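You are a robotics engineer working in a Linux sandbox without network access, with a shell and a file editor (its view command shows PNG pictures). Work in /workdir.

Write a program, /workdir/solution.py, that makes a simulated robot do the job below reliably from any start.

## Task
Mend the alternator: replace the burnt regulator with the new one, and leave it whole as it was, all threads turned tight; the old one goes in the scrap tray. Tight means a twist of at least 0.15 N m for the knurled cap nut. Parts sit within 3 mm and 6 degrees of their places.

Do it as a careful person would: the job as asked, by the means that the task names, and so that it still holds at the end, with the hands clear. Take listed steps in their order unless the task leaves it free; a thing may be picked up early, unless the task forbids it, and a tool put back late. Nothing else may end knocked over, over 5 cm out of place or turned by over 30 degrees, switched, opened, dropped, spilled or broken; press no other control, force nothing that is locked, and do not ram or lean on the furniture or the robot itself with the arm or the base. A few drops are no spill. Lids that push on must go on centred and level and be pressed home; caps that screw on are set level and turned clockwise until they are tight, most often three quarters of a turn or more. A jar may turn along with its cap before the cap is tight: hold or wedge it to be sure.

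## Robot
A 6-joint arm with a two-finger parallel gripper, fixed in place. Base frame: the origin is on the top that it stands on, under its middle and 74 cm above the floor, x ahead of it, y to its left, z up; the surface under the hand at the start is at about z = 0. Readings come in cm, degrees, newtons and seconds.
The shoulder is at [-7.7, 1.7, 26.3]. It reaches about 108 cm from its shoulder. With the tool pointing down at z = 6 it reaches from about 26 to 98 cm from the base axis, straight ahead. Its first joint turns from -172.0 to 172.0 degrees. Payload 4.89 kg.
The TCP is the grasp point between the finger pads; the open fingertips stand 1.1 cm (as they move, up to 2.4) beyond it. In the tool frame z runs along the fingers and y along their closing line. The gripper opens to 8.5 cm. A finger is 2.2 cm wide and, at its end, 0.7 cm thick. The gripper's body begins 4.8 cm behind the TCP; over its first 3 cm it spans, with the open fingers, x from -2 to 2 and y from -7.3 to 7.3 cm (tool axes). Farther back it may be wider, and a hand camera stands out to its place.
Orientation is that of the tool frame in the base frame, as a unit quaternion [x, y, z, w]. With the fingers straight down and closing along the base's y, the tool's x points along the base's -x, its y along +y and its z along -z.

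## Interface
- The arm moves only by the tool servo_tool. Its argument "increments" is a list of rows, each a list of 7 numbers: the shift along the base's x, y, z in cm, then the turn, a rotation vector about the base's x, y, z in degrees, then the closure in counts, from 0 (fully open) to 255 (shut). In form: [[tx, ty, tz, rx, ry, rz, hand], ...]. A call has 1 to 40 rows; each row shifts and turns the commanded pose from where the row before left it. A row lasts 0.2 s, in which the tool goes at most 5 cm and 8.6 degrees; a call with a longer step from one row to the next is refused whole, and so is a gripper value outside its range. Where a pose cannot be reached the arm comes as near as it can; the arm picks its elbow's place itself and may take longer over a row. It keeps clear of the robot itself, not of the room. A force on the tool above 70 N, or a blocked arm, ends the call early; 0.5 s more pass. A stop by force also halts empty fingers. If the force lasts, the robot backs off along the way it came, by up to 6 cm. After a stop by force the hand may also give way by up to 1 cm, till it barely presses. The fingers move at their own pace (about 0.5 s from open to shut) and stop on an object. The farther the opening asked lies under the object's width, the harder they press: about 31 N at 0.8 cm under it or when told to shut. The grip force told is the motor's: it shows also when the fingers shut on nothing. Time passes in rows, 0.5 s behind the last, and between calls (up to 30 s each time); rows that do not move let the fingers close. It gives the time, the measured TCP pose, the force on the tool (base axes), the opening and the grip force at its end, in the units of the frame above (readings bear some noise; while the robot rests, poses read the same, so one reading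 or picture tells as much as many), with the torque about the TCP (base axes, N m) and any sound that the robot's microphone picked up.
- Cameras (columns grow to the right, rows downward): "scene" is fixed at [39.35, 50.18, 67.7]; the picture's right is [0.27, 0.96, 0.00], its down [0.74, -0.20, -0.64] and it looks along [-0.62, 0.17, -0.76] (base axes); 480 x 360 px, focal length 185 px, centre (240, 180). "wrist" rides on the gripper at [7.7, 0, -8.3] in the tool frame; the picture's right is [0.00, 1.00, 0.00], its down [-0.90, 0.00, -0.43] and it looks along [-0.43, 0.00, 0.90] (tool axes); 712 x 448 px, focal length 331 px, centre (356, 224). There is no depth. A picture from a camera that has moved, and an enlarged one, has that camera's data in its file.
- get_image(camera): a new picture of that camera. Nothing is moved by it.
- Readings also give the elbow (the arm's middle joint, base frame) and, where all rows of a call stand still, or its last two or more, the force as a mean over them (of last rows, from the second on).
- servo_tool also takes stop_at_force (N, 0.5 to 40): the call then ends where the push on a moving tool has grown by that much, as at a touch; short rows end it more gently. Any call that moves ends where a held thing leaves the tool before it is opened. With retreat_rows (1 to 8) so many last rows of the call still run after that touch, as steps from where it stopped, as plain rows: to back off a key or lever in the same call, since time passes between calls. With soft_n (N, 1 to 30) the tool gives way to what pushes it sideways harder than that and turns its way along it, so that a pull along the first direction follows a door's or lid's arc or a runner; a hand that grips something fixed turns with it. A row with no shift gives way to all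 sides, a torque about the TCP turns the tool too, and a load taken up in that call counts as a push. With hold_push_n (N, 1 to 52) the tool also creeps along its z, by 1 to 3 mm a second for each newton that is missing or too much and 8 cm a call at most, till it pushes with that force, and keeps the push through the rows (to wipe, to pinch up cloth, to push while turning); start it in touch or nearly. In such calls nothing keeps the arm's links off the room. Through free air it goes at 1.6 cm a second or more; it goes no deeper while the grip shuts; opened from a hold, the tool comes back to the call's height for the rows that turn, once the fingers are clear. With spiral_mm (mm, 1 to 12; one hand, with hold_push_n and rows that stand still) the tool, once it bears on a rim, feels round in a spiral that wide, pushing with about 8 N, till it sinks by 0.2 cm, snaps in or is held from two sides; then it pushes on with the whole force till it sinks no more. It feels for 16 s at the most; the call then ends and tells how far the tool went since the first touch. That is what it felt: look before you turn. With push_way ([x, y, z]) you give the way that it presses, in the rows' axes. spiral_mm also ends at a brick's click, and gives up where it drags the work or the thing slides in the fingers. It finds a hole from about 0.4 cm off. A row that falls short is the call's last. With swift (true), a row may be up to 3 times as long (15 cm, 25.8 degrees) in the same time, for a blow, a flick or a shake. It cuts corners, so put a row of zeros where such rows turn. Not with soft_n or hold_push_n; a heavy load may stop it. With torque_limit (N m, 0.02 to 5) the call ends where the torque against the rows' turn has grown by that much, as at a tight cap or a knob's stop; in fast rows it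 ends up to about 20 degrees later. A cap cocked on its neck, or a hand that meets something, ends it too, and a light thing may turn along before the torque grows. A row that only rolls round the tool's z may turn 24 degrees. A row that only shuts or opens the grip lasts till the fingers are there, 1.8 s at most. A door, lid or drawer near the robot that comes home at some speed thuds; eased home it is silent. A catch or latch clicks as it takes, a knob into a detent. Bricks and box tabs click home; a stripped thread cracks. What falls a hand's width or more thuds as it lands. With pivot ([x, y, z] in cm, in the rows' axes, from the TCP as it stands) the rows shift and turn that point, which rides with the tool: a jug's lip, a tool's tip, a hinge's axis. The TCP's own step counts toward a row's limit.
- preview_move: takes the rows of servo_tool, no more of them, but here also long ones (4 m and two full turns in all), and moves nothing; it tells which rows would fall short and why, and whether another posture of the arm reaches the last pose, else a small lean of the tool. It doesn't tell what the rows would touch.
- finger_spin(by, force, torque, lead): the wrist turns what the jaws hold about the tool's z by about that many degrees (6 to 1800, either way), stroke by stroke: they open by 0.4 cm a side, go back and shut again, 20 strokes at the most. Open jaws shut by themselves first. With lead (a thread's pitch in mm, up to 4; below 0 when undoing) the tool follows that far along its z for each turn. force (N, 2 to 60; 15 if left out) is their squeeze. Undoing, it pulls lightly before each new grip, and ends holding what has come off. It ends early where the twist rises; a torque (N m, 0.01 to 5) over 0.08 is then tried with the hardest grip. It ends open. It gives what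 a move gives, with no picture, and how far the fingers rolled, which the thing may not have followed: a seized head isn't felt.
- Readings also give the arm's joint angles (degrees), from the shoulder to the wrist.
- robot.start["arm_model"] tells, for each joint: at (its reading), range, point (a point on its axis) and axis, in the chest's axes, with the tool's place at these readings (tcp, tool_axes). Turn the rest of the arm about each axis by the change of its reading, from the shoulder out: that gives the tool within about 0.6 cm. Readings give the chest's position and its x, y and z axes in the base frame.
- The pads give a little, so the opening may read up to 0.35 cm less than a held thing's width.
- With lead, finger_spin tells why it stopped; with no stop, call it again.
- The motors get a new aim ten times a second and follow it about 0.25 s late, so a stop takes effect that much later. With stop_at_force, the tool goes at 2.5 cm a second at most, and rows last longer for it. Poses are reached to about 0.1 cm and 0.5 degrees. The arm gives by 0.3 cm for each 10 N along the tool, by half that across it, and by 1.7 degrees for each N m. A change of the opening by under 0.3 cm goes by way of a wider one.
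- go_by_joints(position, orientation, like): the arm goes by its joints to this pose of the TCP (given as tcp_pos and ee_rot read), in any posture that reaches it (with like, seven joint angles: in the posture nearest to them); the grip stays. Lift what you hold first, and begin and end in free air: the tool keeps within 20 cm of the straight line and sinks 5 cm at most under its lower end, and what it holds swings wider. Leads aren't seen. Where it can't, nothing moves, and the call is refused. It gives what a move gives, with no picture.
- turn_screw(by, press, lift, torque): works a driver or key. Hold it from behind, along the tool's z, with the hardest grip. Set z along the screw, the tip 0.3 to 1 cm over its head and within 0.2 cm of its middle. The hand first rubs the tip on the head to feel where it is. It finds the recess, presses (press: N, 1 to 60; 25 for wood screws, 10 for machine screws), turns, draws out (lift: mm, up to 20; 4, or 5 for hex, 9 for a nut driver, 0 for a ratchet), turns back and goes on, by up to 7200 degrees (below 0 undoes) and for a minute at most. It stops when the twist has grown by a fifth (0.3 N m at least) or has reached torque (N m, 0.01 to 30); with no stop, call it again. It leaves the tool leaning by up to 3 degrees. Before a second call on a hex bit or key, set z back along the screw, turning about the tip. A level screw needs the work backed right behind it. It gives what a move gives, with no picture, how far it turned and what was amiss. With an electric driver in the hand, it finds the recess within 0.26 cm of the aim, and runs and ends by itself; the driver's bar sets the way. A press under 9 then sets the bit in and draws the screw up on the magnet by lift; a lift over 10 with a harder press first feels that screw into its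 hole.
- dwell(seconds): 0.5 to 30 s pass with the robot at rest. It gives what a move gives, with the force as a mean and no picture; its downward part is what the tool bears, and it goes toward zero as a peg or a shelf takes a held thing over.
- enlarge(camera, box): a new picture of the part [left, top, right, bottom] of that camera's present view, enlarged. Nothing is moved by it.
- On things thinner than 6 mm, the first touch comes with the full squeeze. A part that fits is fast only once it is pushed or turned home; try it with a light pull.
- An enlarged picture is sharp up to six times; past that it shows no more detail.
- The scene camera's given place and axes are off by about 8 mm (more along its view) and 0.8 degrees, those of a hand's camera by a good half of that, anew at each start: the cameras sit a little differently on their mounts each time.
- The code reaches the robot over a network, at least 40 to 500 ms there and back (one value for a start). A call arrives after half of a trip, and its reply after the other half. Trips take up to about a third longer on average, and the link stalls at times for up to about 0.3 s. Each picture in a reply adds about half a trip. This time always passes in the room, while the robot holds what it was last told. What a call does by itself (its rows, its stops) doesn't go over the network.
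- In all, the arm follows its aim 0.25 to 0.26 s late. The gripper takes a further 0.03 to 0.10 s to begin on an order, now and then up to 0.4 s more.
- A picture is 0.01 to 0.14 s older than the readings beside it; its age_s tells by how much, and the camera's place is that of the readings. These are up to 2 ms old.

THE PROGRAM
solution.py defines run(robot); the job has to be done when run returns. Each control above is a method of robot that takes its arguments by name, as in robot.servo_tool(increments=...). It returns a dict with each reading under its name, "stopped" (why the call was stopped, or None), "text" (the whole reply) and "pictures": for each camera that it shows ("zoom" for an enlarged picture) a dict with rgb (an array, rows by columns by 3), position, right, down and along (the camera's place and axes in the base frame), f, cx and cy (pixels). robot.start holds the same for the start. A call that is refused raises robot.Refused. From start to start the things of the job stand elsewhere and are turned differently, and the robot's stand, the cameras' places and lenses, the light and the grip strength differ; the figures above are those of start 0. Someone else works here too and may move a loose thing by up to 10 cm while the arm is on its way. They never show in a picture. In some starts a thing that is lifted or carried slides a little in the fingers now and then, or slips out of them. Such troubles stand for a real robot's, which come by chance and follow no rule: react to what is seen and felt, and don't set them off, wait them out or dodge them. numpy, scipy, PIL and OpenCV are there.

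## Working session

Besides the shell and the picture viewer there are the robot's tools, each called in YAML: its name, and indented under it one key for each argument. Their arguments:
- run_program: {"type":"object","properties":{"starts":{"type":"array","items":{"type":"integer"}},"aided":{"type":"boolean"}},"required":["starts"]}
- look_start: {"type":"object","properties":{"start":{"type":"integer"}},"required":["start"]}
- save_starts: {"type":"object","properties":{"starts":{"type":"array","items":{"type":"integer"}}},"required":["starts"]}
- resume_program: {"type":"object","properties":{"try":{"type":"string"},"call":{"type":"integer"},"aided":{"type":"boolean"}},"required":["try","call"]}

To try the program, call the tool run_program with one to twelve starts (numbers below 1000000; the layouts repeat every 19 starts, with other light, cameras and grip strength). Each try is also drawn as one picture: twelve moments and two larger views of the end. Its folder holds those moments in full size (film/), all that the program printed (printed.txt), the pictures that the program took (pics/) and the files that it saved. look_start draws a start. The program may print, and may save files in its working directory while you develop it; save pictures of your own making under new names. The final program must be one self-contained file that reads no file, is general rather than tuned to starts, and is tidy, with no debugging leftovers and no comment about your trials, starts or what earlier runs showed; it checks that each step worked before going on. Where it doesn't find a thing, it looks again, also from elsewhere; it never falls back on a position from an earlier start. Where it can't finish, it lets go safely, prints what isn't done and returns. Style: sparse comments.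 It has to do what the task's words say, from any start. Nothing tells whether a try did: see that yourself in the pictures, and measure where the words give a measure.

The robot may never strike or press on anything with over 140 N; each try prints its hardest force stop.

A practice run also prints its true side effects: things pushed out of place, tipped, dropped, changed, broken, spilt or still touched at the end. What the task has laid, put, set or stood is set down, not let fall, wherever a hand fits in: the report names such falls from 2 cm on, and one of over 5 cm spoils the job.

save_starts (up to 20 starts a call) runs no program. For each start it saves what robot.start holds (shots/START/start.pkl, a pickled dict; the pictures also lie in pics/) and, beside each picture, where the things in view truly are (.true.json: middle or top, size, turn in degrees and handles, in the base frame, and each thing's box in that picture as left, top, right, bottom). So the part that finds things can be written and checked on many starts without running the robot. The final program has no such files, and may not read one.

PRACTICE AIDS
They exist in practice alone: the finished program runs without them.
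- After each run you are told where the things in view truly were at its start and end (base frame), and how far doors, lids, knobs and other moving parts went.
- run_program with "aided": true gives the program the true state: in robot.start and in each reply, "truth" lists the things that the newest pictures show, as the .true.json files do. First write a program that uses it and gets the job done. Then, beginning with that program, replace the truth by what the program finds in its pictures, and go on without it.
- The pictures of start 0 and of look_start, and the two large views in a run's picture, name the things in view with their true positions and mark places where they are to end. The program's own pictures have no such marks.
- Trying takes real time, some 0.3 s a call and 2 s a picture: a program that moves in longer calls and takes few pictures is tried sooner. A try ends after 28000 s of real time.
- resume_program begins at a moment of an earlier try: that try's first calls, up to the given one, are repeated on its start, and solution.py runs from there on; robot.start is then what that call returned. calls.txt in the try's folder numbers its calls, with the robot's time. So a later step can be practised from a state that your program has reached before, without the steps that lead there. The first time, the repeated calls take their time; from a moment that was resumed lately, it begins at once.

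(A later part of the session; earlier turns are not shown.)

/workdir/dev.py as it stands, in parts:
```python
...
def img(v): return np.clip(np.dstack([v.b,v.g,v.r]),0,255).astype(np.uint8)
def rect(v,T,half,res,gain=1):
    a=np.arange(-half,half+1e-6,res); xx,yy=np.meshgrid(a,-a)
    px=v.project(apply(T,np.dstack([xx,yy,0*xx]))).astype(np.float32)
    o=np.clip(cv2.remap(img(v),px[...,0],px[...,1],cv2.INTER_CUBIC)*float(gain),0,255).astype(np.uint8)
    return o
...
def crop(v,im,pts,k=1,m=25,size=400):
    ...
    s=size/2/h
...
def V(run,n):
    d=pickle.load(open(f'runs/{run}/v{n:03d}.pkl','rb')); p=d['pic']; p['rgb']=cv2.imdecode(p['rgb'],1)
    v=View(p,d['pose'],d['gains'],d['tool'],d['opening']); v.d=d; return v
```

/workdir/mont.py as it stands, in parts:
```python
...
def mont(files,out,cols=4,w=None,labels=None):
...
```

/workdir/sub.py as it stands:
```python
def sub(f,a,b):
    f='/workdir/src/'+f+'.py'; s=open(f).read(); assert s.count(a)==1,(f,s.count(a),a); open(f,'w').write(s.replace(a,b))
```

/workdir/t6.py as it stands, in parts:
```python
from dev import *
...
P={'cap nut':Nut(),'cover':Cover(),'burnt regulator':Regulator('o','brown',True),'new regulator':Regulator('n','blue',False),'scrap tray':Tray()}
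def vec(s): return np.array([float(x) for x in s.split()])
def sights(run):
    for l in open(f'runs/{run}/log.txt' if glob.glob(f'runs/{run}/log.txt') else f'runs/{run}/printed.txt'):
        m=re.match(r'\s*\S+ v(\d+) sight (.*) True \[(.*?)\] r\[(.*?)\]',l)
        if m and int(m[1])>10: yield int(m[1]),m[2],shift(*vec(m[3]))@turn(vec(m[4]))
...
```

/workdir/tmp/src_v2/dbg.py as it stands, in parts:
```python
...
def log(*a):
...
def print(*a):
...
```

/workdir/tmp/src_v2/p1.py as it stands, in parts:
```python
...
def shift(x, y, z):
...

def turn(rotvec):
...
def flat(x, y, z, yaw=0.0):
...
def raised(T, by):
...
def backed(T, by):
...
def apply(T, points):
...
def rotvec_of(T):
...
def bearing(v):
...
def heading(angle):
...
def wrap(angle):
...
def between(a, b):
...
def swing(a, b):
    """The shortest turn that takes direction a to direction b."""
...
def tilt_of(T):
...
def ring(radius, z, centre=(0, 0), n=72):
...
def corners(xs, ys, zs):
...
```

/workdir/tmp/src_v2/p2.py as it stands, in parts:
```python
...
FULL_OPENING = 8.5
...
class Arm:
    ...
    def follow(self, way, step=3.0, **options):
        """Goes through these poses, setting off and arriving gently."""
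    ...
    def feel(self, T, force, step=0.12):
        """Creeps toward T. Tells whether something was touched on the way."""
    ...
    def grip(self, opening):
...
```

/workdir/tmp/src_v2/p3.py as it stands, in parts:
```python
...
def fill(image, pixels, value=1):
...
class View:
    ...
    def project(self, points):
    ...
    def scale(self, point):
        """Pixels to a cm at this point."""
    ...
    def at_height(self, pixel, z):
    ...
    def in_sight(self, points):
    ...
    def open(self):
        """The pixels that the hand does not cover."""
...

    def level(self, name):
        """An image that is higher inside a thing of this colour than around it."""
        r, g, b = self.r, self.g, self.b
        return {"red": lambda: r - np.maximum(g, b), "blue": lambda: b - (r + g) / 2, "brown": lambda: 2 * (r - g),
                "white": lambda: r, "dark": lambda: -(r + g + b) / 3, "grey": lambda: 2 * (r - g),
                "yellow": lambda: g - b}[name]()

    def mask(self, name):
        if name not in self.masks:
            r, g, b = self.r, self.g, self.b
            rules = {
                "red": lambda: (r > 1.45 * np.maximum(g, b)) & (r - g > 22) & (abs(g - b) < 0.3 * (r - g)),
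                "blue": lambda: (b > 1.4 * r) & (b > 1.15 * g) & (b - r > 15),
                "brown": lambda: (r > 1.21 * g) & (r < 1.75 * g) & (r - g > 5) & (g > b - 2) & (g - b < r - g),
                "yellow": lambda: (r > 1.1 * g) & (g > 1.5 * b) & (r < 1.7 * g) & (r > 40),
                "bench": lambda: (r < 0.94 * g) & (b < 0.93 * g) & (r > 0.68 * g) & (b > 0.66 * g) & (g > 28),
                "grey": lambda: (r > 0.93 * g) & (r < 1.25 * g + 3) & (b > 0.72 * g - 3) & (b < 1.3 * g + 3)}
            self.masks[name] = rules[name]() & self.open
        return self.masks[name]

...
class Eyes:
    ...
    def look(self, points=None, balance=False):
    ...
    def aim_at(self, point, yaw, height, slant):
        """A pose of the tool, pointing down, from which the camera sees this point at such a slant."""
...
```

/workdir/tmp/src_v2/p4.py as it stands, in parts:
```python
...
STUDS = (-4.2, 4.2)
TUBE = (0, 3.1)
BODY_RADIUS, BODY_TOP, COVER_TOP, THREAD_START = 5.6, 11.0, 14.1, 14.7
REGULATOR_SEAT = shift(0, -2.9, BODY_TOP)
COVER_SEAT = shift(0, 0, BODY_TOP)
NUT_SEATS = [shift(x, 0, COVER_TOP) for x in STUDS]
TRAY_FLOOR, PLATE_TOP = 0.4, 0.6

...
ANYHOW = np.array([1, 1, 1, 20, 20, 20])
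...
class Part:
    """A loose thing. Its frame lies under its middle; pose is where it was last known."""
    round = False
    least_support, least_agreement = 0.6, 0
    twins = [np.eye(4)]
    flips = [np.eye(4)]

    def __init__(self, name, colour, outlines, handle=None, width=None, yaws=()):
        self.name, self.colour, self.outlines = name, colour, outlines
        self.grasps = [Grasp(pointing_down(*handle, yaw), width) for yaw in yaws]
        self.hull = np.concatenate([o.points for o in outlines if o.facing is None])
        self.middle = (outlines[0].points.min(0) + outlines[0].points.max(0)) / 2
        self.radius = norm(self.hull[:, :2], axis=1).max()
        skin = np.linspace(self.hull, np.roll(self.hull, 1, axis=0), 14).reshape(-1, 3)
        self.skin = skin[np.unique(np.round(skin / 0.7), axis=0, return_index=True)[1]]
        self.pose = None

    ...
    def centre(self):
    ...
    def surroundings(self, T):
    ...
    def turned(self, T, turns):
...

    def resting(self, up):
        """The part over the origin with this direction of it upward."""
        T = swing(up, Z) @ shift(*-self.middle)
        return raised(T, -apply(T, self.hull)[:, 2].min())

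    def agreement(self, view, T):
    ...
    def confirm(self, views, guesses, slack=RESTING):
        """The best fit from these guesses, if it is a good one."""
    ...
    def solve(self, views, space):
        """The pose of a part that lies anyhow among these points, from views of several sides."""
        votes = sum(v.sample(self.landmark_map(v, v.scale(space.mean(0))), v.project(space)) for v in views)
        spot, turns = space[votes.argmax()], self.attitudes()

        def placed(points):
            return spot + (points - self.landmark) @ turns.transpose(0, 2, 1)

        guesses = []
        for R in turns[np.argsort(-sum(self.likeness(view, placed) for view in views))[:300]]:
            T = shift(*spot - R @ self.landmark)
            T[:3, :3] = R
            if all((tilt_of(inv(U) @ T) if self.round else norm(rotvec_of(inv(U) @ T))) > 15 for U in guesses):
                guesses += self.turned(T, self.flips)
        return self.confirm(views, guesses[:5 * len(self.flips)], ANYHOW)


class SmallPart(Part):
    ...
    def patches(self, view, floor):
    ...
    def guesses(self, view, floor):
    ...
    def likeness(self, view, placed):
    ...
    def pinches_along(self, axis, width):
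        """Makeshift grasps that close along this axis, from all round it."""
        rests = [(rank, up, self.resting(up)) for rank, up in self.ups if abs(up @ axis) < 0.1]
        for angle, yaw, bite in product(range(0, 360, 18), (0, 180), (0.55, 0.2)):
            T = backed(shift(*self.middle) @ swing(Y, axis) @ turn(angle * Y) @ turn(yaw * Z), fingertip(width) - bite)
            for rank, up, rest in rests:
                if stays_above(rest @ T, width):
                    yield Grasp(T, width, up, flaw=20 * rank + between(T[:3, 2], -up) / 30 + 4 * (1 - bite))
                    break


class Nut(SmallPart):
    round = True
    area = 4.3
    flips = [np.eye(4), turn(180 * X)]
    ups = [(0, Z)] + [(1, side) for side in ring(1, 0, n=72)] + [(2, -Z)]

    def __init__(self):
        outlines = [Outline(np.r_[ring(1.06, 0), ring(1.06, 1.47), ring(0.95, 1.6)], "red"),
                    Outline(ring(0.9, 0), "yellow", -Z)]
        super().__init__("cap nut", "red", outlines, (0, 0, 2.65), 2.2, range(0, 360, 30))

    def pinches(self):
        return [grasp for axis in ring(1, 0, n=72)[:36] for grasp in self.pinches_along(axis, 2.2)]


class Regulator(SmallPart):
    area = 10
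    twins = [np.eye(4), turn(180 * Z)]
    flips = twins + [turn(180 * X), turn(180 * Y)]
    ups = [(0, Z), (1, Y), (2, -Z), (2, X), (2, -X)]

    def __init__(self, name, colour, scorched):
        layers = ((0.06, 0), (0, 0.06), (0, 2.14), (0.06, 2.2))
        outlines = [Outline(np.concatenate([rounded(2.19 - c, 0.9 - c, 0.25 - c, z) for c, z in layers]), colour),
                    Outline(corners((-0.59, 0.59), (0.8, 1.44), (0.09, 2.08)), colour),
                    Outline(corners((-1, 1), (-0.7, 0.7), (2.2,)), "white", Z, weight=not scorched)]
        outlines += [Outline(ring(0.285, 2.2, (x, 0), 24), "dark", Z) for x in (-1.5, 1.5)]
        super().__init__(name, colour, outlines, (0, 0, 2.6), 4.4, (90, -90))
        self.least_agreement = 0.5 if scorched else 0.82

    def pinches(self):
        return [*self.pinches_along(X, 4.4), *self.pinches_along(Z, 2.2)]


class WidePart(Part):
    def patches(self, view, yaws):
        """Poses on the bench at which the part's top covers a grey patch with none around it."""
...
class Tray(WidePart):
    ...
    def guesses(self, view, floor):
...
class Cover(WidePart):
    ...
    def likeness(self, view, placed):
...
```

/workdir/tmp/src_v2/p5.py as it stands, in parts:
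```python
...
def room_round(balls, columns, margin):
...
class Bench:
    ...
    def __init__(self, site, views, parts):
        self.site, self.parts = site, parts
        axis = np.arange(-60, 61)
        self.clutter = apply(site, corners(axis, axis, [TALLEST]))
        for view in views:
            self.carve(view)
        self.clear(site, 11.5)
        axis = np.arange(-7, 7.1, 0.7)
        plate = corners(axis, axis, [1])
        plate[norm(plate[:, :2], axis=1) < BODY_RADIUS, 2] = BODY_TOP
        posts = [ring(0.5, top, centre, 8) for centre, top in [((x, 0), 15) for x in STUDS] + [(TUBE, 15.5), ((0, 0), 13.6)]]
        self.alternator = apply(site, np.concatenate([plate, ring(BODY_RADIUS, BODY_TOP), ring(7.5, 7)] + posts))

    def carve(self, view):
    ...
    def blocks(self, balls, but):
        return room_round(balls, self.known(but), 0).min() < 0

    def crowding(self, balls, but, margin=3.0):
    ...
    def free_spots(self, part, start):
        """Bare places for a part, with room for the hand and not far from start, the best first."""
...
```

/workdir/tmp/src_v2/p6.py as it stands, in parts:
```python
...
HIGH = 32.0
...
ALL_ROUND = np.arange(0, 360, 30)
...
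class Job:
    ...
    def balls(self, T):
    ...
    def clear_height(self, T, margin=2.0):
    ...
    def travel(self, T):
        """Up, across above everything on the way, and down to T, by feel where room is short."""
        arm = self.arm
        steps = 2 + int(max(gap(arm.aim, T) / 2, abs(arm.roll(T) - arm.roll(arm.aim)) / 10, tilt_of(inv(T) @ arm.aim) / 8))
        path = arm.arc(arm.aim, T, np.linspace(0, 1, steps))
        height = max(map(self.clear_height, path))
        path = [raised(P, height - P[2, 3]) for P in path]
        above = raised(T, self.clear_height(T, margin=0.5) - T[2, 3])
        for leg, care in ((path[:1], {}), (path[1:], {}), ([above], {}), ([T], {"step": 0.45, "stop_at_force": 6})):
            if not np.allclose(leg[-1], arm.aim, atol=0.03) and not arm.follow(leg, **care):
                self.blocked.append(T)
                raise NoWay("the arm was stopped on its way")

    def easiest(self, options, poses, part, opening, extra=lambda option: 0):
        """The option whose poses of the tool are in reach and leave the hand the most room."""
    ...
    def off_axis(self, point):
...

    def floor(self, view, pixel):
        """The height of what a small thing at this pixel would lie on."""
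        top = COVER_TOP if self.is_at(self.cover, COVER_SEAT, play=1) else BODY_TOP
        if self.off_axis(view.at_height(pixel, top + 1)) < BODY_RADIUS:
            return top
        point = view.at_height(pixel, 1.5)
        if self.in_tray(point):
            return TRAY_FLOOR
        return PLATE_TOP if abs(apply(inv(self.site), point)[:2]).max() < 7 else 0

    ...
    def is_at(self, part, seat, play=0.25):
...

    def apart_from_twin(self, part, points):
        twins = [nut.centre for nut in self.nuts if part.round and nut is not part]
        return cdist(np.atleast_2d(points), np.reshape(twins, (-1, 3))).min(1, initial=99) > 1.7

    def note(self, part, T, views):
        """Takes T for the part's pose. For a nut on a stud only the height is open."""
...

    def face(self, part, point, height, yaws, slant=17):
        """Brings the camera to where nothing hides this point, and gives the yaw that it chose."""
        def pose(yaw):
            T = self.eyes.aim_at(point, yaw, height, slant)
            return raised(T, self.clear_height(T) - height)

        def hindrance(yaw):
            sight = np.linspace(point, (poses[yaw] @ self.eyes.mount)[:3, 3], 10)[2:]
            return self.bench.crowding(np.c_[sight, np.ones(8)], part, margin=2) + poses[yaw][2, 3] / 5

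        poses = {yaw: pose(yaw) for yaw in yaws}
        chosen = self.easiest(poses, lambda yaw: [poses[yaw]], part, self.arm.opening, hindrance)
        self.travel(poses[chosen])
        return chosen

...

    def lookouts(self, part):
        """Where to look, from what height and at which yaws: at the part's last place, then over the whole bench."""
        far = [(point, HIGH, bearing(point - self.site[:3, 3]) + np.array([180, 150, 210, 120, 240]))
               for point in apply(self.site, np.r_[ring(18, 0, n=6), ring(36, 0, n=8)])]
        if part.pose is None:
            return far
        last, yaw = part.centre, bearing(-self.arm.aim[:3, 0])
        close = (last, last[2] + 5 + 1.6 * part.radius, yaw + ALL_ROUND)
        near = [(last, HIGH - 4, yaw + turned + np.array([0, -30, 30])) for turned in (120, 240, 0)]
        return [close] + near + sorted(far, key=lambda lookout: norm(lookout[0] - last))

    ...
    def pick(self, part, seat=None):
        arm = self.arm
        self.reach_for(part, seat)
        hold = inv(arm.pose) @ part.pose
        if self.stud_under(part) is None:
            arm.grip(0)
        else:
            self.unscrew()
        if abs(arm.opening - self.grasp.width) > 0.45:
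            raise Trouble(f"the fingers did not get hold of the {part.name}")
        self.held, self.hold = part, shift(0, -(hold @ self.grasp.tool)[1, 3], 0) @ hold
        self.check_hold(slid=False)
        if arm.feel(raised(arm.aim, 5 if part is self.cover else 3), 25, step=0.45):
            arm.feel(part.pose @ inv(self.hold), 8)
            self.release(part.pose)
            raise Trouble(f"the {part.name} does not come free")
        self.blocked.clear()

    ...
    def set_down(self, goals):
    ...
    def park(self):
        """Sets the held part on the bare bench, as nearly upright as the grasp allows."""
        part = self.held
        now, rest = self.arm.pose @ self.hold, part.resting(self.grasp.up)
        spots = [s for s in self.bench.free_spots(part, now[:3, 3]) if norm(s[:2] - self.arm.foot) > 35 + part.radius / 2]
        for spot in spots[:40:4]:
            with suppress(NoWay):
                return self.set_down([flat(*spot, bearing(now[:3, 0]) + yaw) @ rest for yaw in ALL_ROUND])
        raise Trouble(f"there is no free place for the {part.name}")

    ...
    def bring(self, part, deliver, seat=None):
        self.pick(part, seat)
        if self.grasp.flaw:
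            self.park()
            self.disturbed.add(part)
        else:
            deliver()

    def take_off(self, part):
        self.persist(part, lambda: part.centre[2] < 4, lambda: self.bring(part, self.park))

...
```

View /workdir/tmp/m.png

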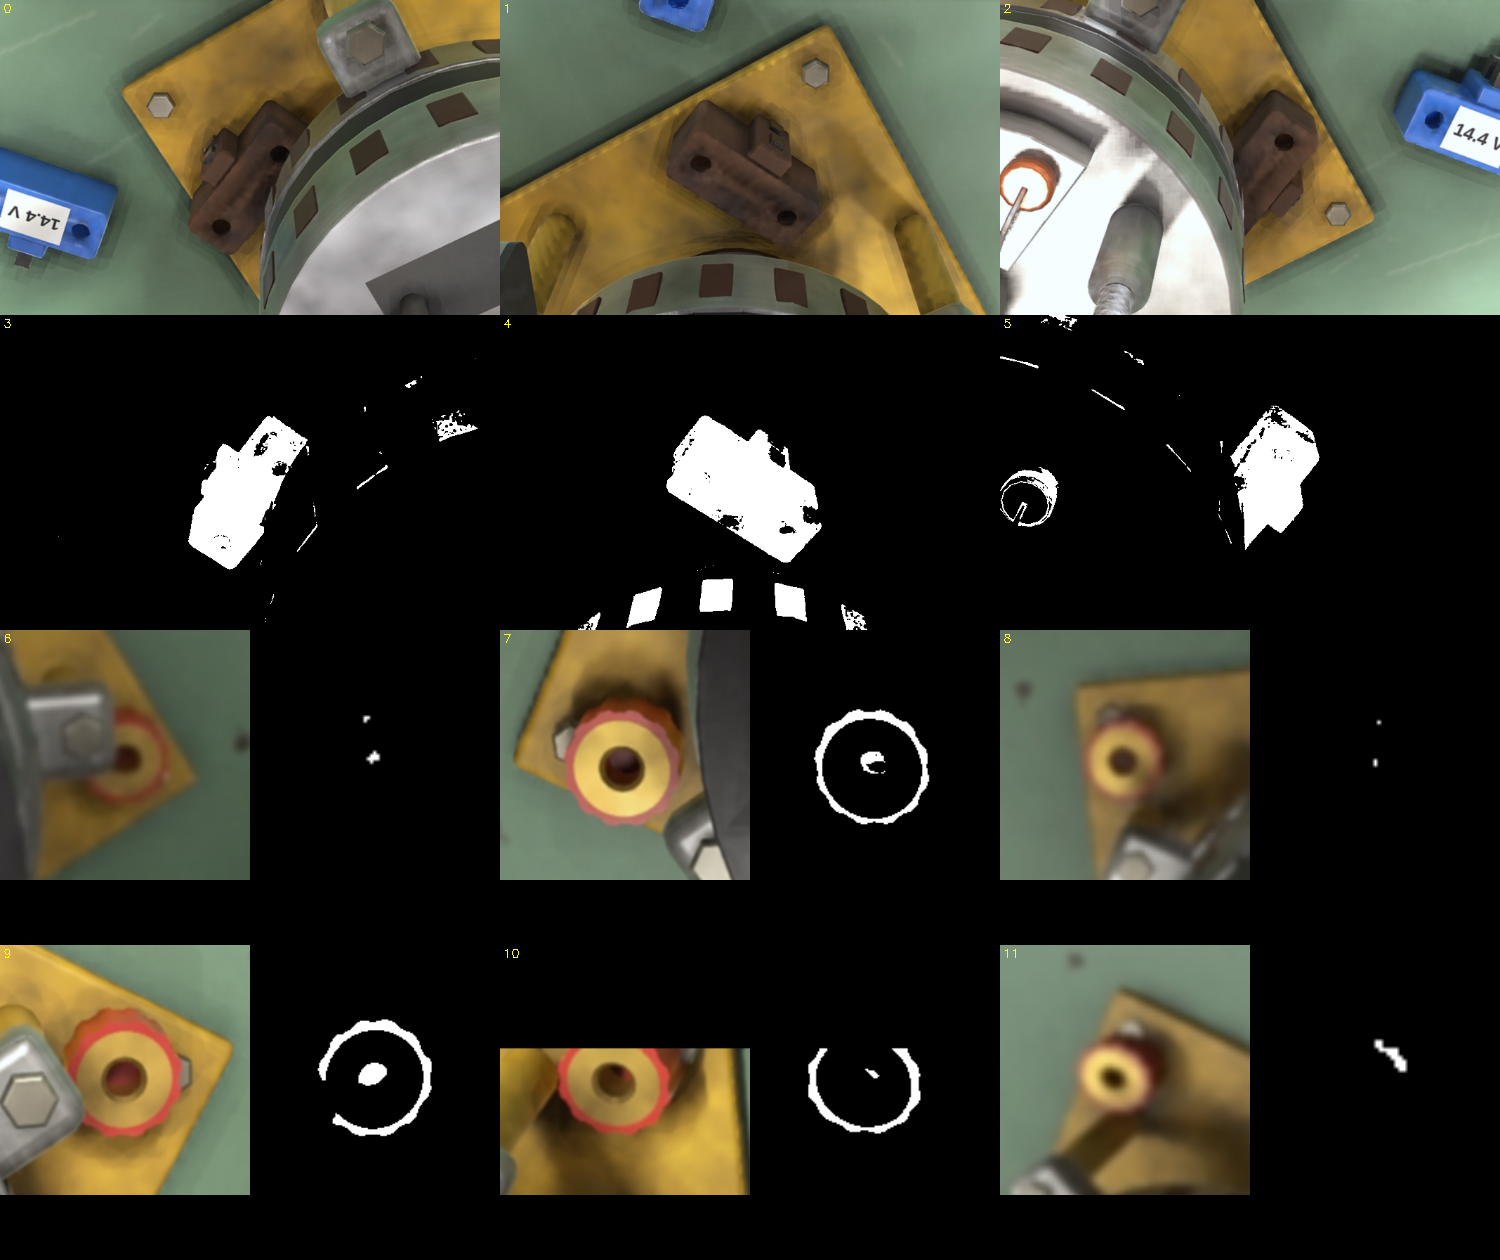

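```bash
cd /workdir && cat > t9.py <<'E'
from t6 import *
R=[]
for run in ('018_start15','018_start16','018_start14'):
  for n in range(12,len(glob.glob(f'runs/{run}/v*.pkl'))+1):
    d=pickle.load(open(f'runs/{run}/v{n:03d}.pkl','rb')); s=d['site']; e=apply(inv(s),d['pose'][:3,3]); 
    sl=np.degrees(np.arctan2(norm(e[:2]),e[2]-4))
    if sl>42:
        v=V(run,n)
        if v.in_sight(apply(s,corners((-7,7),(-7,7),(0,6))))>0.8: R.append((round(sl),round(v.scale(s[:3,3])),round(bearing(e)),run,n))
R.sort(reverse=True); print(R[:30]); ims=[]; used=[]
for sl,sc,b,run,n in R:
    if any(abs(wrap(b-u))<25 for u in used): continue
    used.append(b); v=V(run,n); s=v.d['site']; k=3
    im=cv2.resize(img(v),None,fx=k,fy=k,interpolation=cv2.INTER_CUBIC)
    for z in range(1,12,1):
        p=(v.project(apply(s,np.r_[5.6*heading(b),z]))+.5)*k; cv2.circle(im,tuple(p.astype(int)),2,(0,0,255),-1); cv2.putText(im,str(z),tuple(p.astype(int)),0,0.4,(0,0,255))
    ims.append(crop(v,im,apply(s,corners((-7,7),(-7,7),(0,6))),k=k,size=520,m=0))
    if len(ims)==6: break
mont(ims,'tmp/m.png',3); print(used)
E
python3 t9.py
```

```text
[(53, 6, 135, '018_start16', 148), (53, 6, 135, '018_start16', 147), (50, 7, 14, '018_start15', 191), (50, 7, 14, '018_start15', 190), (50, 7, -31, '018_start15', 194), (50, 7, -31, '018_start15', 193), (50, 7, -76, '018_start15', 188), (50, 7, -76, '018_start15', 187), (50, 7, -149, '018_start15', 182), (50, 7, -149, '018_start15', 181)]
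[135, 14, -31, -76, -149]
```

View /workdir/tmp/m.png

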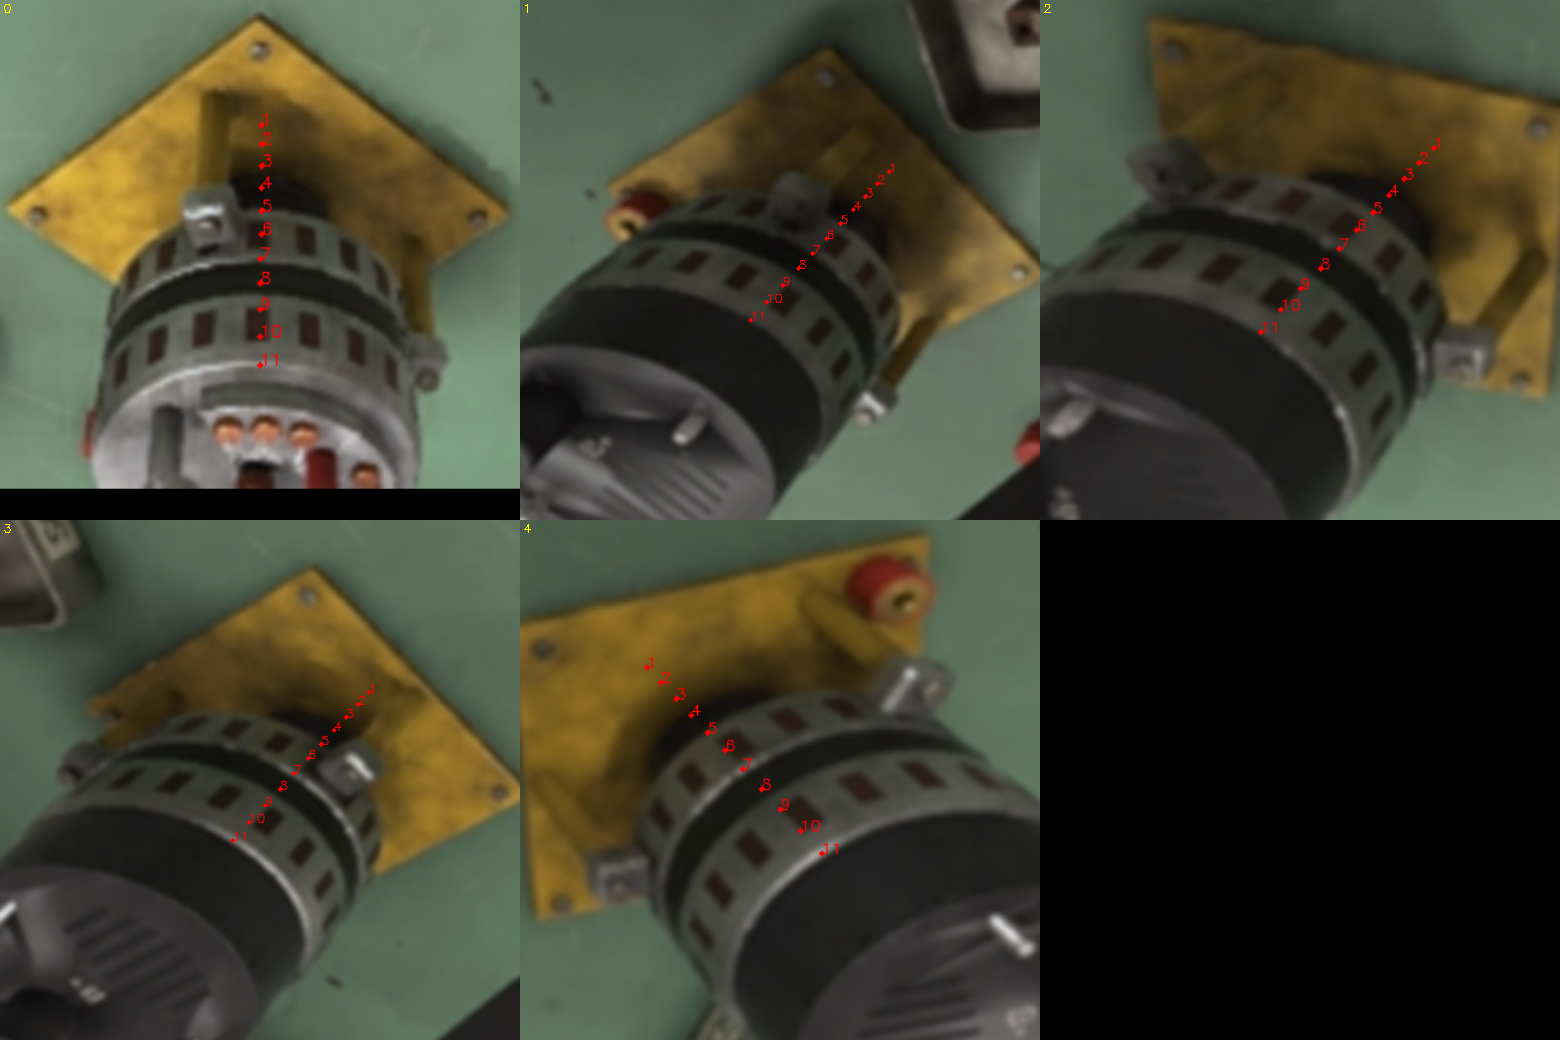

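```bash
cd /workdir && cat > t9.py <<'E'
from t6 import *
ims=[]
for z in (0.6,7):
  for run,n in (('018_start16',148),('018_start15',194),('018_start15',182)):
    v=V(run,n); s=v.d['site']; o=rect(v,raised(s,z),9,0.035,1.4)
    for a in range(0,360,30):
        p=(np.array([1,-1])*6.5*heading(a)+9)/0.035; cv2.circle(o,tuple(p.astype(int)),3,(0,0,255),-1); cv2.putText(o,str(a),tuple(p.astype(int)),0,0.45,(0,0,255))
    ims.append(o)
mont(ims,'tmp/m.png',3)
E
python3 t9.py
```

```text
(no output)
```

View /workdir/tmp/m.png

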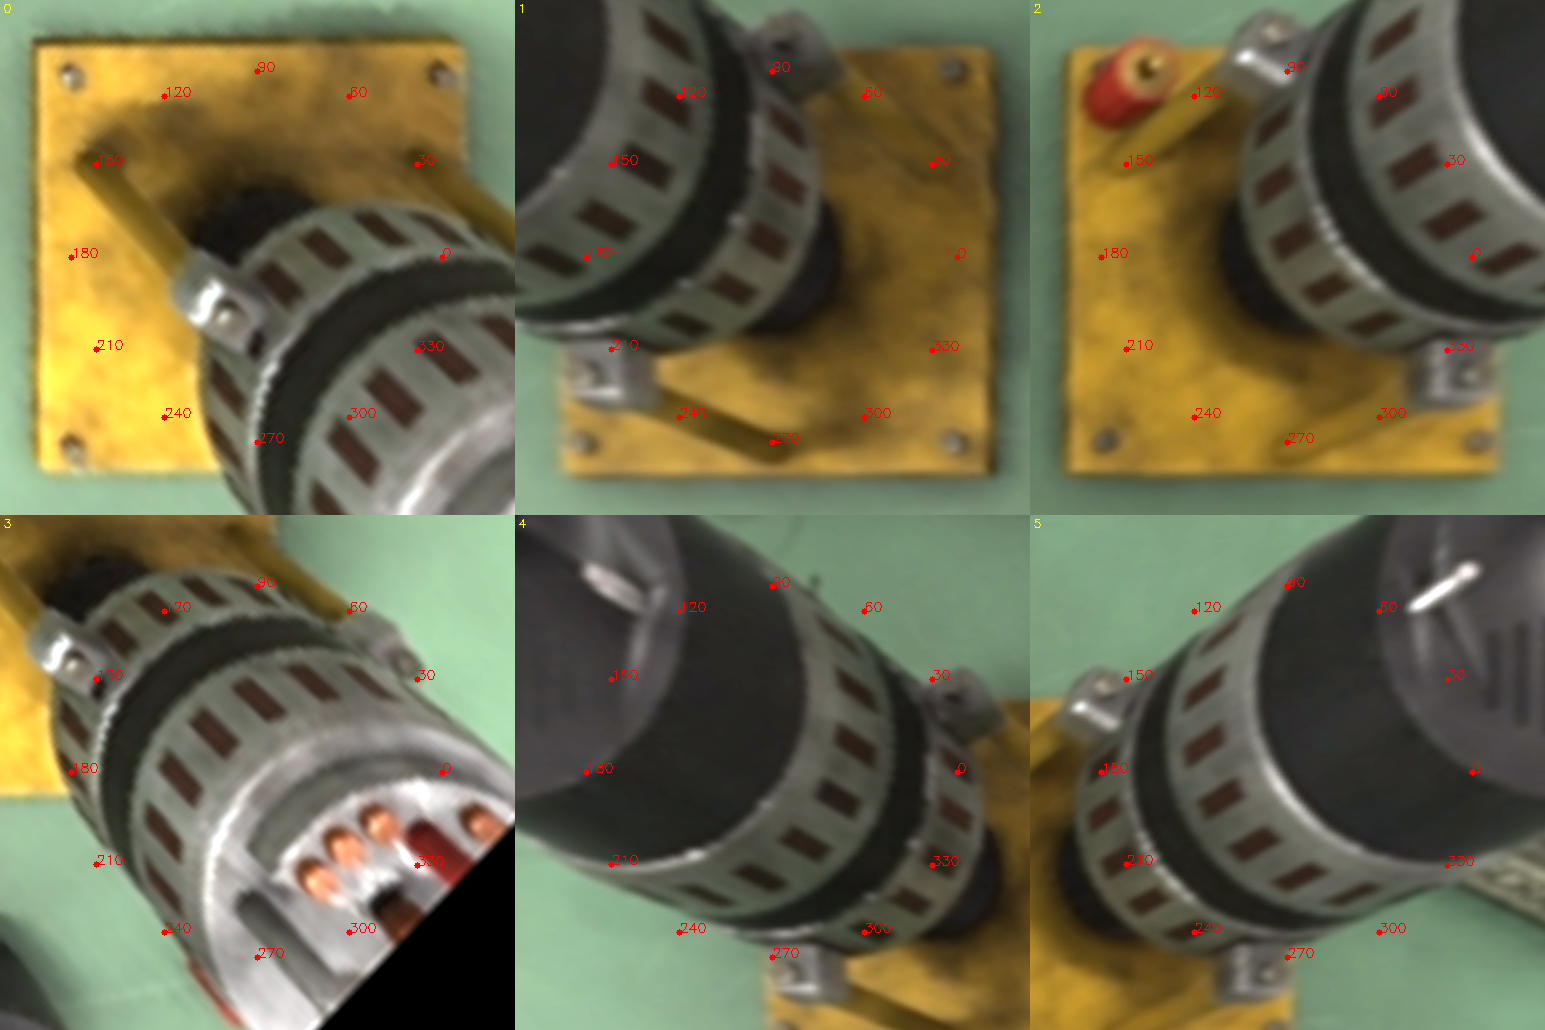

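```bash
cd /workdir && python3 - <<'E'
from sub import sub
sub('p3','"brown": lambda: 2 * (r - g),\n                "white": lambda: r, "dark": lambda: -(r + g + b) / 3, "grey": lambda: 2 * (r - g),\n                "yellow": lambda: g - b}[name]()',
 '"yellow": lambda: g - b,\n                "brown": lambda: 2 * (r - g) - abs(g - b), "grey": lambda: 2 * (r - g),\n                "white": lambda: r, "dark": lambda: -(r + g + b) / 3}[name]()')
sub('p3','''    def level(self, name):''','''    def hide(self, points):
        hidden = np.zeros(self.r.shape, np.uint8)
        fill(hidden, self.project(points))
        self.open = self.open & (hidden == 0)

    def level(self, name):''')
sub('p3','''                "blue": lambda: (b > 1.4''','''                "reddish": lambda: (r > 1.35 * g) & (r - g > 18) & (g - b < 0.9 * (r - g)) & (b - g < 0.3 * (r - g)),
                "blue": lambda: (b > 1.4''')
sub('p4','''BODY_RADIUS, BODY_TOP, COVER_TOP, THREAD_START = 5.6, 11.0, 14.1, 14.7''','''BODY_RADIUS, BODY_BOTTOM, BODY_TOP, COVER_TOP, THREAD_START = 5.6, 5.0, 11.0, 14.1, 14.7''')
sub('p4','TRAY_FLOOR, PLATE_TOP = 0.4, 0.6','TRAY_FLOOR, PLATE_TOP, PLATE_HALF = 0.4, 0.6, 7.5')
sub('p4','''    flips = [np.eye(4)]

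''','''    flips = [np.eye(4)]
    ups = [(0, Z)]

''')
sub('p4','''    def resting(self, up):
        """The part over the origin with this direction of it upward."""
        T = swing(up, Z) @ shift(*-self.middle)
        return raised(T, -apply(T, self.hull)[:, 2].min())
''','''    def resting(self, T, up):
        """The pose tipped till this direction of the part is upward, and let down onto the bench."""
        T = self.turned(T, [swing(up, T[2, :3])])[0]
        return raised(T, -apply(T, self.hull)[:, 2].min())

    def settled(self, T):
        """A measured pose, freed of its noise where the part lies flat on one side."""
        if self.round:
            T = T @ turn(bearing(T[2]) * Z)
        for _, up in self.ups:
            if between(up, T[2, :3]) < 5:
                rest = self.resting(T, up)
                height = (apply(T, self.middle) - apply(rest, self.middle))[2]
                return raised(rest, height) if height > 0.2 else rest
        return T
''')
sub('p4','''        guesses = []
        for R in turns[np.argsort(-sum(self.likeness(view, placed) for view in views))[:300]]:
            T = shift(*spot - R @ self.landmark)
            T[:3, :3] = R
            if all((tilt_of(inv(U) @ T) if self.round else norm(rotvec_of(inv(U) @ T))) > 15 for U in guesses):
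                guesses += self.turned(T, self.flips)
        return self.confirm(views, guesses[:5 * len(self.flips)], ANYHOW)
''','''        guesses = []
        for R in turns[np.argsort(-sum(self.likeness(view, placed) for view in views))[:300]]:
            T = shift(*spot - R @ self.landmark)
            T[:3, :3] = R
            if all((tilt_of(inv(U) @ T) if self.round else norm(rotvec_of(inv(U) @ T))) > 15 for U in guesses):
                guesses += self.turned(T, self.flips)
        T = self.confirm(views, [self.pose] + guesses[:4 * len(self.flips)], ANYHOW)
        return None if T is None else self.settled(T)
''')
sub('p4','self.resting(up)) for rank','self.resting(np.eye(4), up)) for rank')
sub('p4','ring(1, 0, n=72)] + [(2','ring(1, 0, n=24)] + [(2')
sub('p4','''        return [grasp for axis in ring(1, 0, n=72)[:36] for grasp in self.pinches_along(axis, 2.2)]''',
'''        across = [grasp for axis in ring(1, 0, n=24)[:12] for grasp in self.pinches_along(axis, 2.2)]
        return [*across, *self.pinches_along(Z, 1.6)]''')
sub('p4','flips = twins + [turn(180 * X), turn(180 * Y)]','flips = [turn(roll * X) @ turn(yaw * Z) for roll in (0, 90, 180, 270) for yaw in (0, 180)]')
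sub('p5','''        axis = np.arange(-7, 7.1, 0.7)
        plate = corners(axis, axis, [1])
        plate[norm(plate[:, :2], axis=1) < BODY_RADIUS, 2] = BODY_TOP
        posts = [ring(0.5, top, centre, 8) for centre, top in [((x, 0), 15) for x in STUDS] + [(TUBE, 15.5), ((0, 0), 13.6)]]
        self.alternator = apply(site, np.concatenate([plate, ring(BODY_RADIUS, BODY_TOP), ring(7.5, 7)] + posts))
''','''        axis = np.linspace(-PLATE_HALF, PLATE_HALF, 21)
        plate, body = corners(axis, axis, [PLATE_TOP - 0.1]), corners(axis, axis, [BODY_TOP])
        stand = [plate, ring(3, BODY_BOTTOM)] + [ring(0.8, 6.4, 6.6 * heading(angle), 12) for angle in (30, 150, 270)]
        body = [body[norm(body[:, :2], axis=1) < BODY_RADIUS], ring(BODY_RADIUS, BODY_TOP)]
        posts = [ring(0.5, 15, (x, 0), 8) for x in STUDS] + [ring(0.5, 15.5, TUBE, 8), ring(0.5, 13.6, n=8)]
        self.alternator = apply(site, np.concatenate(stand + body + posts))
''')
sub('p5','''        return room_round(balls, self.known(but), 0).min() < 0
''','''        """Whether these balls meet a known thing. There is room under the alternator's body."""
        known = self.known(but)
        high, low = balls[balls[:, 2] + balls[:, 3] > BODY_BOTTOM], known[known[:, 2] < BODY_TOP - 1]
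        return room_round(high, known, 0).min() < 0 or room_round(balls, low, 0).min() < 0
''')
sub('p6','''        for leg, care in ((path[:1], {}), (path[1:], {}), ([above], {}), ([T], {"step": 0.45, "stop_at_force": 6})):
            if not np.allclose(leg[-1], arm.aim, atol=0.03) and not arm.follow(leg, **care):''',
'''        freely, by_feel = {"step": 1.6 if self.held else 3}, {"step": 0.45, "stop_at_force": 6}
        for leg, how in ((path[:1], freely), (path[1:], freely), ([above], freely), ([T], by_feel)):
            if not np.allclose(leg[-1], arm.aim, atol=0.03) and not arm.follow(leg, **how):''')
sub('p6','''    def floor(self, view, pixel):
        """The height of what a small thing at this pixel would lie on."""
        top = COVER_TOP if self.is_at(self.cover, COVER_SEAT, play=1) else BODY_TOP
        if self.off_axis(view.at_height(pixel, top + 1)) < BODY_RADIUS:
            return top
''','''    def top(self):
        return COVER_TOP if self.is_at(self.cover, COVER_SEAT, play=1) else BODY_TOP

    def floor(self, view, pixel):
        """The height of what a small thing at this pixel would lie on."""
        if self.off_axis(view.at_height(pixel, self.top() + 1)) < BODY_RADIUS:
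            return self.top()
''')
sub('p6','.max() < 7 else 0','.max() < PLATE_HALF else 0')
s=open('/workdir/src/p6.py').read()
a=s.index('    def face(self'); b=s.index('    def lookouts(self')
s=s[:a]+'''    def face(self, part, point, height, yaws=ALL_ROUND, slant=17, earlier=()):
        """Brings the camera to where nothing hides this point, away from where the earlier views were taken."""
        def hindrance(T):
            eye = (T @ self.eyes.mount)[:3, 3]
            sight = np.linspace([*point, min(part.radius, 2)], [*eye, 0], 10)[2:]
            sameness = sum(max(1 - between(eye - point, view.eye - point) / 45, 0) ** 2 for view in earlier)
            return self.bench.crowding(sight, part, margin=2) + 20 * sameness + T[2, 3] / 5

        poses = [self.eyes.aim_at(point, yaw, z, slant) for yaw in yaws for z in np.arange(height, HIGH + 1, 9)]
        poses = [raised(T, self.clear_height(T) - T[2, 3]) for T in poses]
        self.travel(self.easiest(poses, lambda T: [T], part, self.arm.opening, hindrance))

    def look_at(self, points):
        view = self.eyes.look(points)
        if points[:, 2].mean() < BODY_BOTTOM:
            view.hide(apply(self.site, np.r_[ring(BODY_RADIUS, BODY_BOTTOM), ring(BODY_RADIUS, self.top())]))
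        return view

    def look_for(self, part):
        """Looks from where the hand is: closely at the part's last place, then all round."""
        return (part.pose is not None and self.sight(part, self.look_at(part.surroundings(part.pose)))
                or self.sight(part, self.eyes.look()))

    def examine(self, part, point):
        """Views a place from three sides, to see whether the part lies there and how."""
        views = []
        self.arm.grip(FULL_OPENING)
        with suppress(NoWay):
            while len(views) < 3:
                self.face(part, point, point[2] + 6 + 1.3 * part.radius, slant=30, earlier=views)
                views.append(self.look_at(point + ring(part.radius + 3, 0)))
        space = point + np.mgrid[-6:6:0.2, -6:6:0.2, -3:6:0.2].reshape(3, -1).T
        return len(views) > 1 and self.note(part, part.solve(views, space[self.unclaimed(part, space)]), views)

'''+s[b:]
s=s.replace('apart_from_twin','unclaimed')
open('/workdir/src/p6.py','w').write(s)
sub('p6','''        twins = [nut.centre for nut in self.nuts if part.round and nut is not part]
        return cdist(np.atleast_2d(points), np.reshape(twins, (-1, 3))).min(1, initial=99) > 1.7
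''','''        """Which of these points are clear of the other parts that might be taken for this one."""
        others = [other.centre for other in self.nuts + [self.old] if other is not part and isinstance(part, SmallPart)]
        return cdist(np.atleast_2d(points), np.reshape(others, (-1, 3))).min(1, initial=99) > 1.7
''')
sub('p6','if arm.feel(raised(arm.aim, 5 if part is self.cover else 3), 25, step=0.45):','if arm.feel(backed(arm.aim, 5 if part is self.cover else 3.5), 25, step=0.45):')
sub('p6','''        now, rest = self.arm.pose @ self.hold, part.resting(self.grasp.up)
        spots = [s for s in self.bench.free_spots(part, now[:3, 3]) if norm(s[:2] - self.arm.foot) > 35 + part.radius / 2]
        for spot in spots[:40:4]:
            with suppress(NoWay):
                return self.set_down([flat(*spot, bearing(now[:3, 0]) + yaw) @ rest for yaw in ALL_ROUND])
''','''        rest = part.resting(self.arm.pose @ self.hold, self.grasp.up)
        here = apply(rest, part.middle) * [1, 1, 0]
        spots = [s for s in self.bench.free_spots(part, here) if norm(s[:2] - self.arm.foot) > 35 + part.radius / 2]
        yaws = range(50, 200, 20) if self.grasp.flaw else ALL_ROUND
        for spot in spots[:40:4]:
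            with suppress(NoWay):
                return self.set_down([flat(*spot, yaw) @ shift(*-here) @ rest for yaw in yaws])
''')
sub('p6','''        if self.grasp.flaw:
            self.park()
            self.disturbed.add(part)
        else:
            deliver()
''','''        if self.grasp.flaw:
            self.park()
        else:
            deliver()
''')
sub('p6','lambda: part.centre[2] < 4, lambda','lambda: part.centre[2] < 4 and tilt_of(part.pose) < 5, lambda')
E
cat > t9.py <<'E'
from t6 import *
def space(point): return point + np.mgrid[-6:6:0.2, -6:6:0.2, -3:6:0.2].reshape(3, -1).T
for run in ('018_start14','018_start15','018_start16'):
  seen=set()
  for l in open(f'runs/{run}/log.txt'):
    m=re.match(r'\s*\S+ v(\d+) examine (.*regulator) \[(.*?)\] (True|False).*T(\[.*)',l)
    if m and m[3] not in seen and len(seen)<5:
        seen.add(m[3]); n=int(m[1]); vs=[V(run,k) for k in (n-2,n-1,n)]; s=vs[0].d['site']; p=P[m[2]]; p.pose=np.eye(4); pt=apply(s,vec(m[3]))
        if pt[2]<5:
            for v in vs: v.hide(apply(s,np.r_[ring(5.6,5),ring(5.6,11)]))
        t=time.time(); T=p.solve(vs,space(pt))
        print(run,n,m[2],m[4],None if T is None else (apply(inv(s)@T,p.middle).round(2),round(tilt_of(T)),round(bearing((inv(s)@T)[:,0]))),m[5],round(time.time()-t,1))
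# traces of upside-down nut
p=P['cap nut']; c=np.array([6.0,40.8,1.4])
for col in ('red','reddish'):
  out=[]
  for n in range(148,195):
    v=V('018_start15',n)
    if v.f<400 and v.in_sight(c[None])>0.9 and any(norm(t['centre']-c)<0.5 for t in v.d['truth'] if 'centre' in t):
        p.colour=col; tr=list(p.patches(v,lambda v,q:0.6))
        out.append(([round(float(s),1) for q,s in tr if norm(q-c)<2],sum(0.4<s<4 and norm(q-c)<30 for q,s in tr)))
  print(col,[(a,int(b)) for a,b in out])
E
python3 t9.py
```

```text
018_start14 132 burnt regulator False None [ 0.02 -2.6  12.1 ] y0 t0 4.4
018_start14 145 new regulator False None [ 21.03 -10.78   1.1 ] y-123 t0 4.7
018_start14 153 new regulator True (array([ 14.38, -14.47,   0.9 ]), 90, -29) [ 14.43 -14.48   1.2 ] y-29 t90 4.5
018_start14 160 new regulator True (array([ 17.29, -10.02,   0.9 ]), 90, -29) [17.32 -9.98  1.2 ] y-29 t90 4.6
018_start14 174 new regulator True (array([17.31, -9.99,  0.9 ]), 90, -28) [17.32 -9.98  1.2 ] y-28 t90 4.9
018_start15 88 burnt regulator False None [ 0.01 -2.6  12.1 ] y1 t0 5.2
018_start15 102 new regulator True None [ 14.31 -11.71   1.1 ] y-110 t0 4.8
018_start15 113 new regulator True None [  2.31 -17.5    1.1 ] y101 t180 5.1
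018_start15 120 new regulator True (array([  9.99, -17.32,   0.9 ]), 90, 101) [ 10.01 -17.31   1.2 ] y101 t90 4.5
018_start15 127 new regulator True (array([  9.97, -17.28,   1.1 ]), 0, -49) [ 10.21 -17.11   1.1 ] y-49 t0 5.3
018_start16 98 burnt regulator False None [11.82 -5.51  1.1 ] y-50 t0 5.0
018_start16 107 burnt regulator False None [11.82 -5.51  1.1 ] y-50 t0 5.8
018_start16 113 burnt regulator False None [11.82 -5.51  1.1 ] y-50 t0 5.0
018_start16 122 burnt regulator False None [11.82 -5.51  1.1 ] y-50 t0 4.2
018_start16 128 burnt regulator False None [11.82 -5.51  1.1 ] y-50 t0 6.0
red [([], 0), ([0.0], 0), ([], 1), ([], 1), ([], 1), ([], 1), ([], 1), ([], 1), ([0.1], 1), ([], 1), ([0.1], 0), ([0.1], 0), ([], 1), ([], 1), ([], 1), ([], 1), ([0.2], 0), ([0.3], 0), ([0.3], 0), ([0.3], 0), ([0.4], 2), ([0.4], 1), ([], 1), ([], 1), ([0.2], 0), ([0.2], 0), ([], 1), ([], 1)]
reddish [([0.9, 0.1], 1), ([0.9, 0.1], 1), ([0.8, 0.0], 2), ([0.7, 0.0], 2), ([1.0, 0.0], 2), ([1.0, 0.0], 2), ([1.1], 2), ([1.1], 2), ([1.2], 2), ([1.2], 2), ([0.9], 1), ([1.0], 1), ([], 1), ([], 1), ([], 1), ([], 1), ([1.1], 1), ([1.2], 1), ([1.1], 1), ([1.1], 1), ([0.9], 2), ([0.9], 2), ([], 1), ([], 1), ([0.5], 1), ([0.5], 1), ([], 1), ([], 1)]
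```

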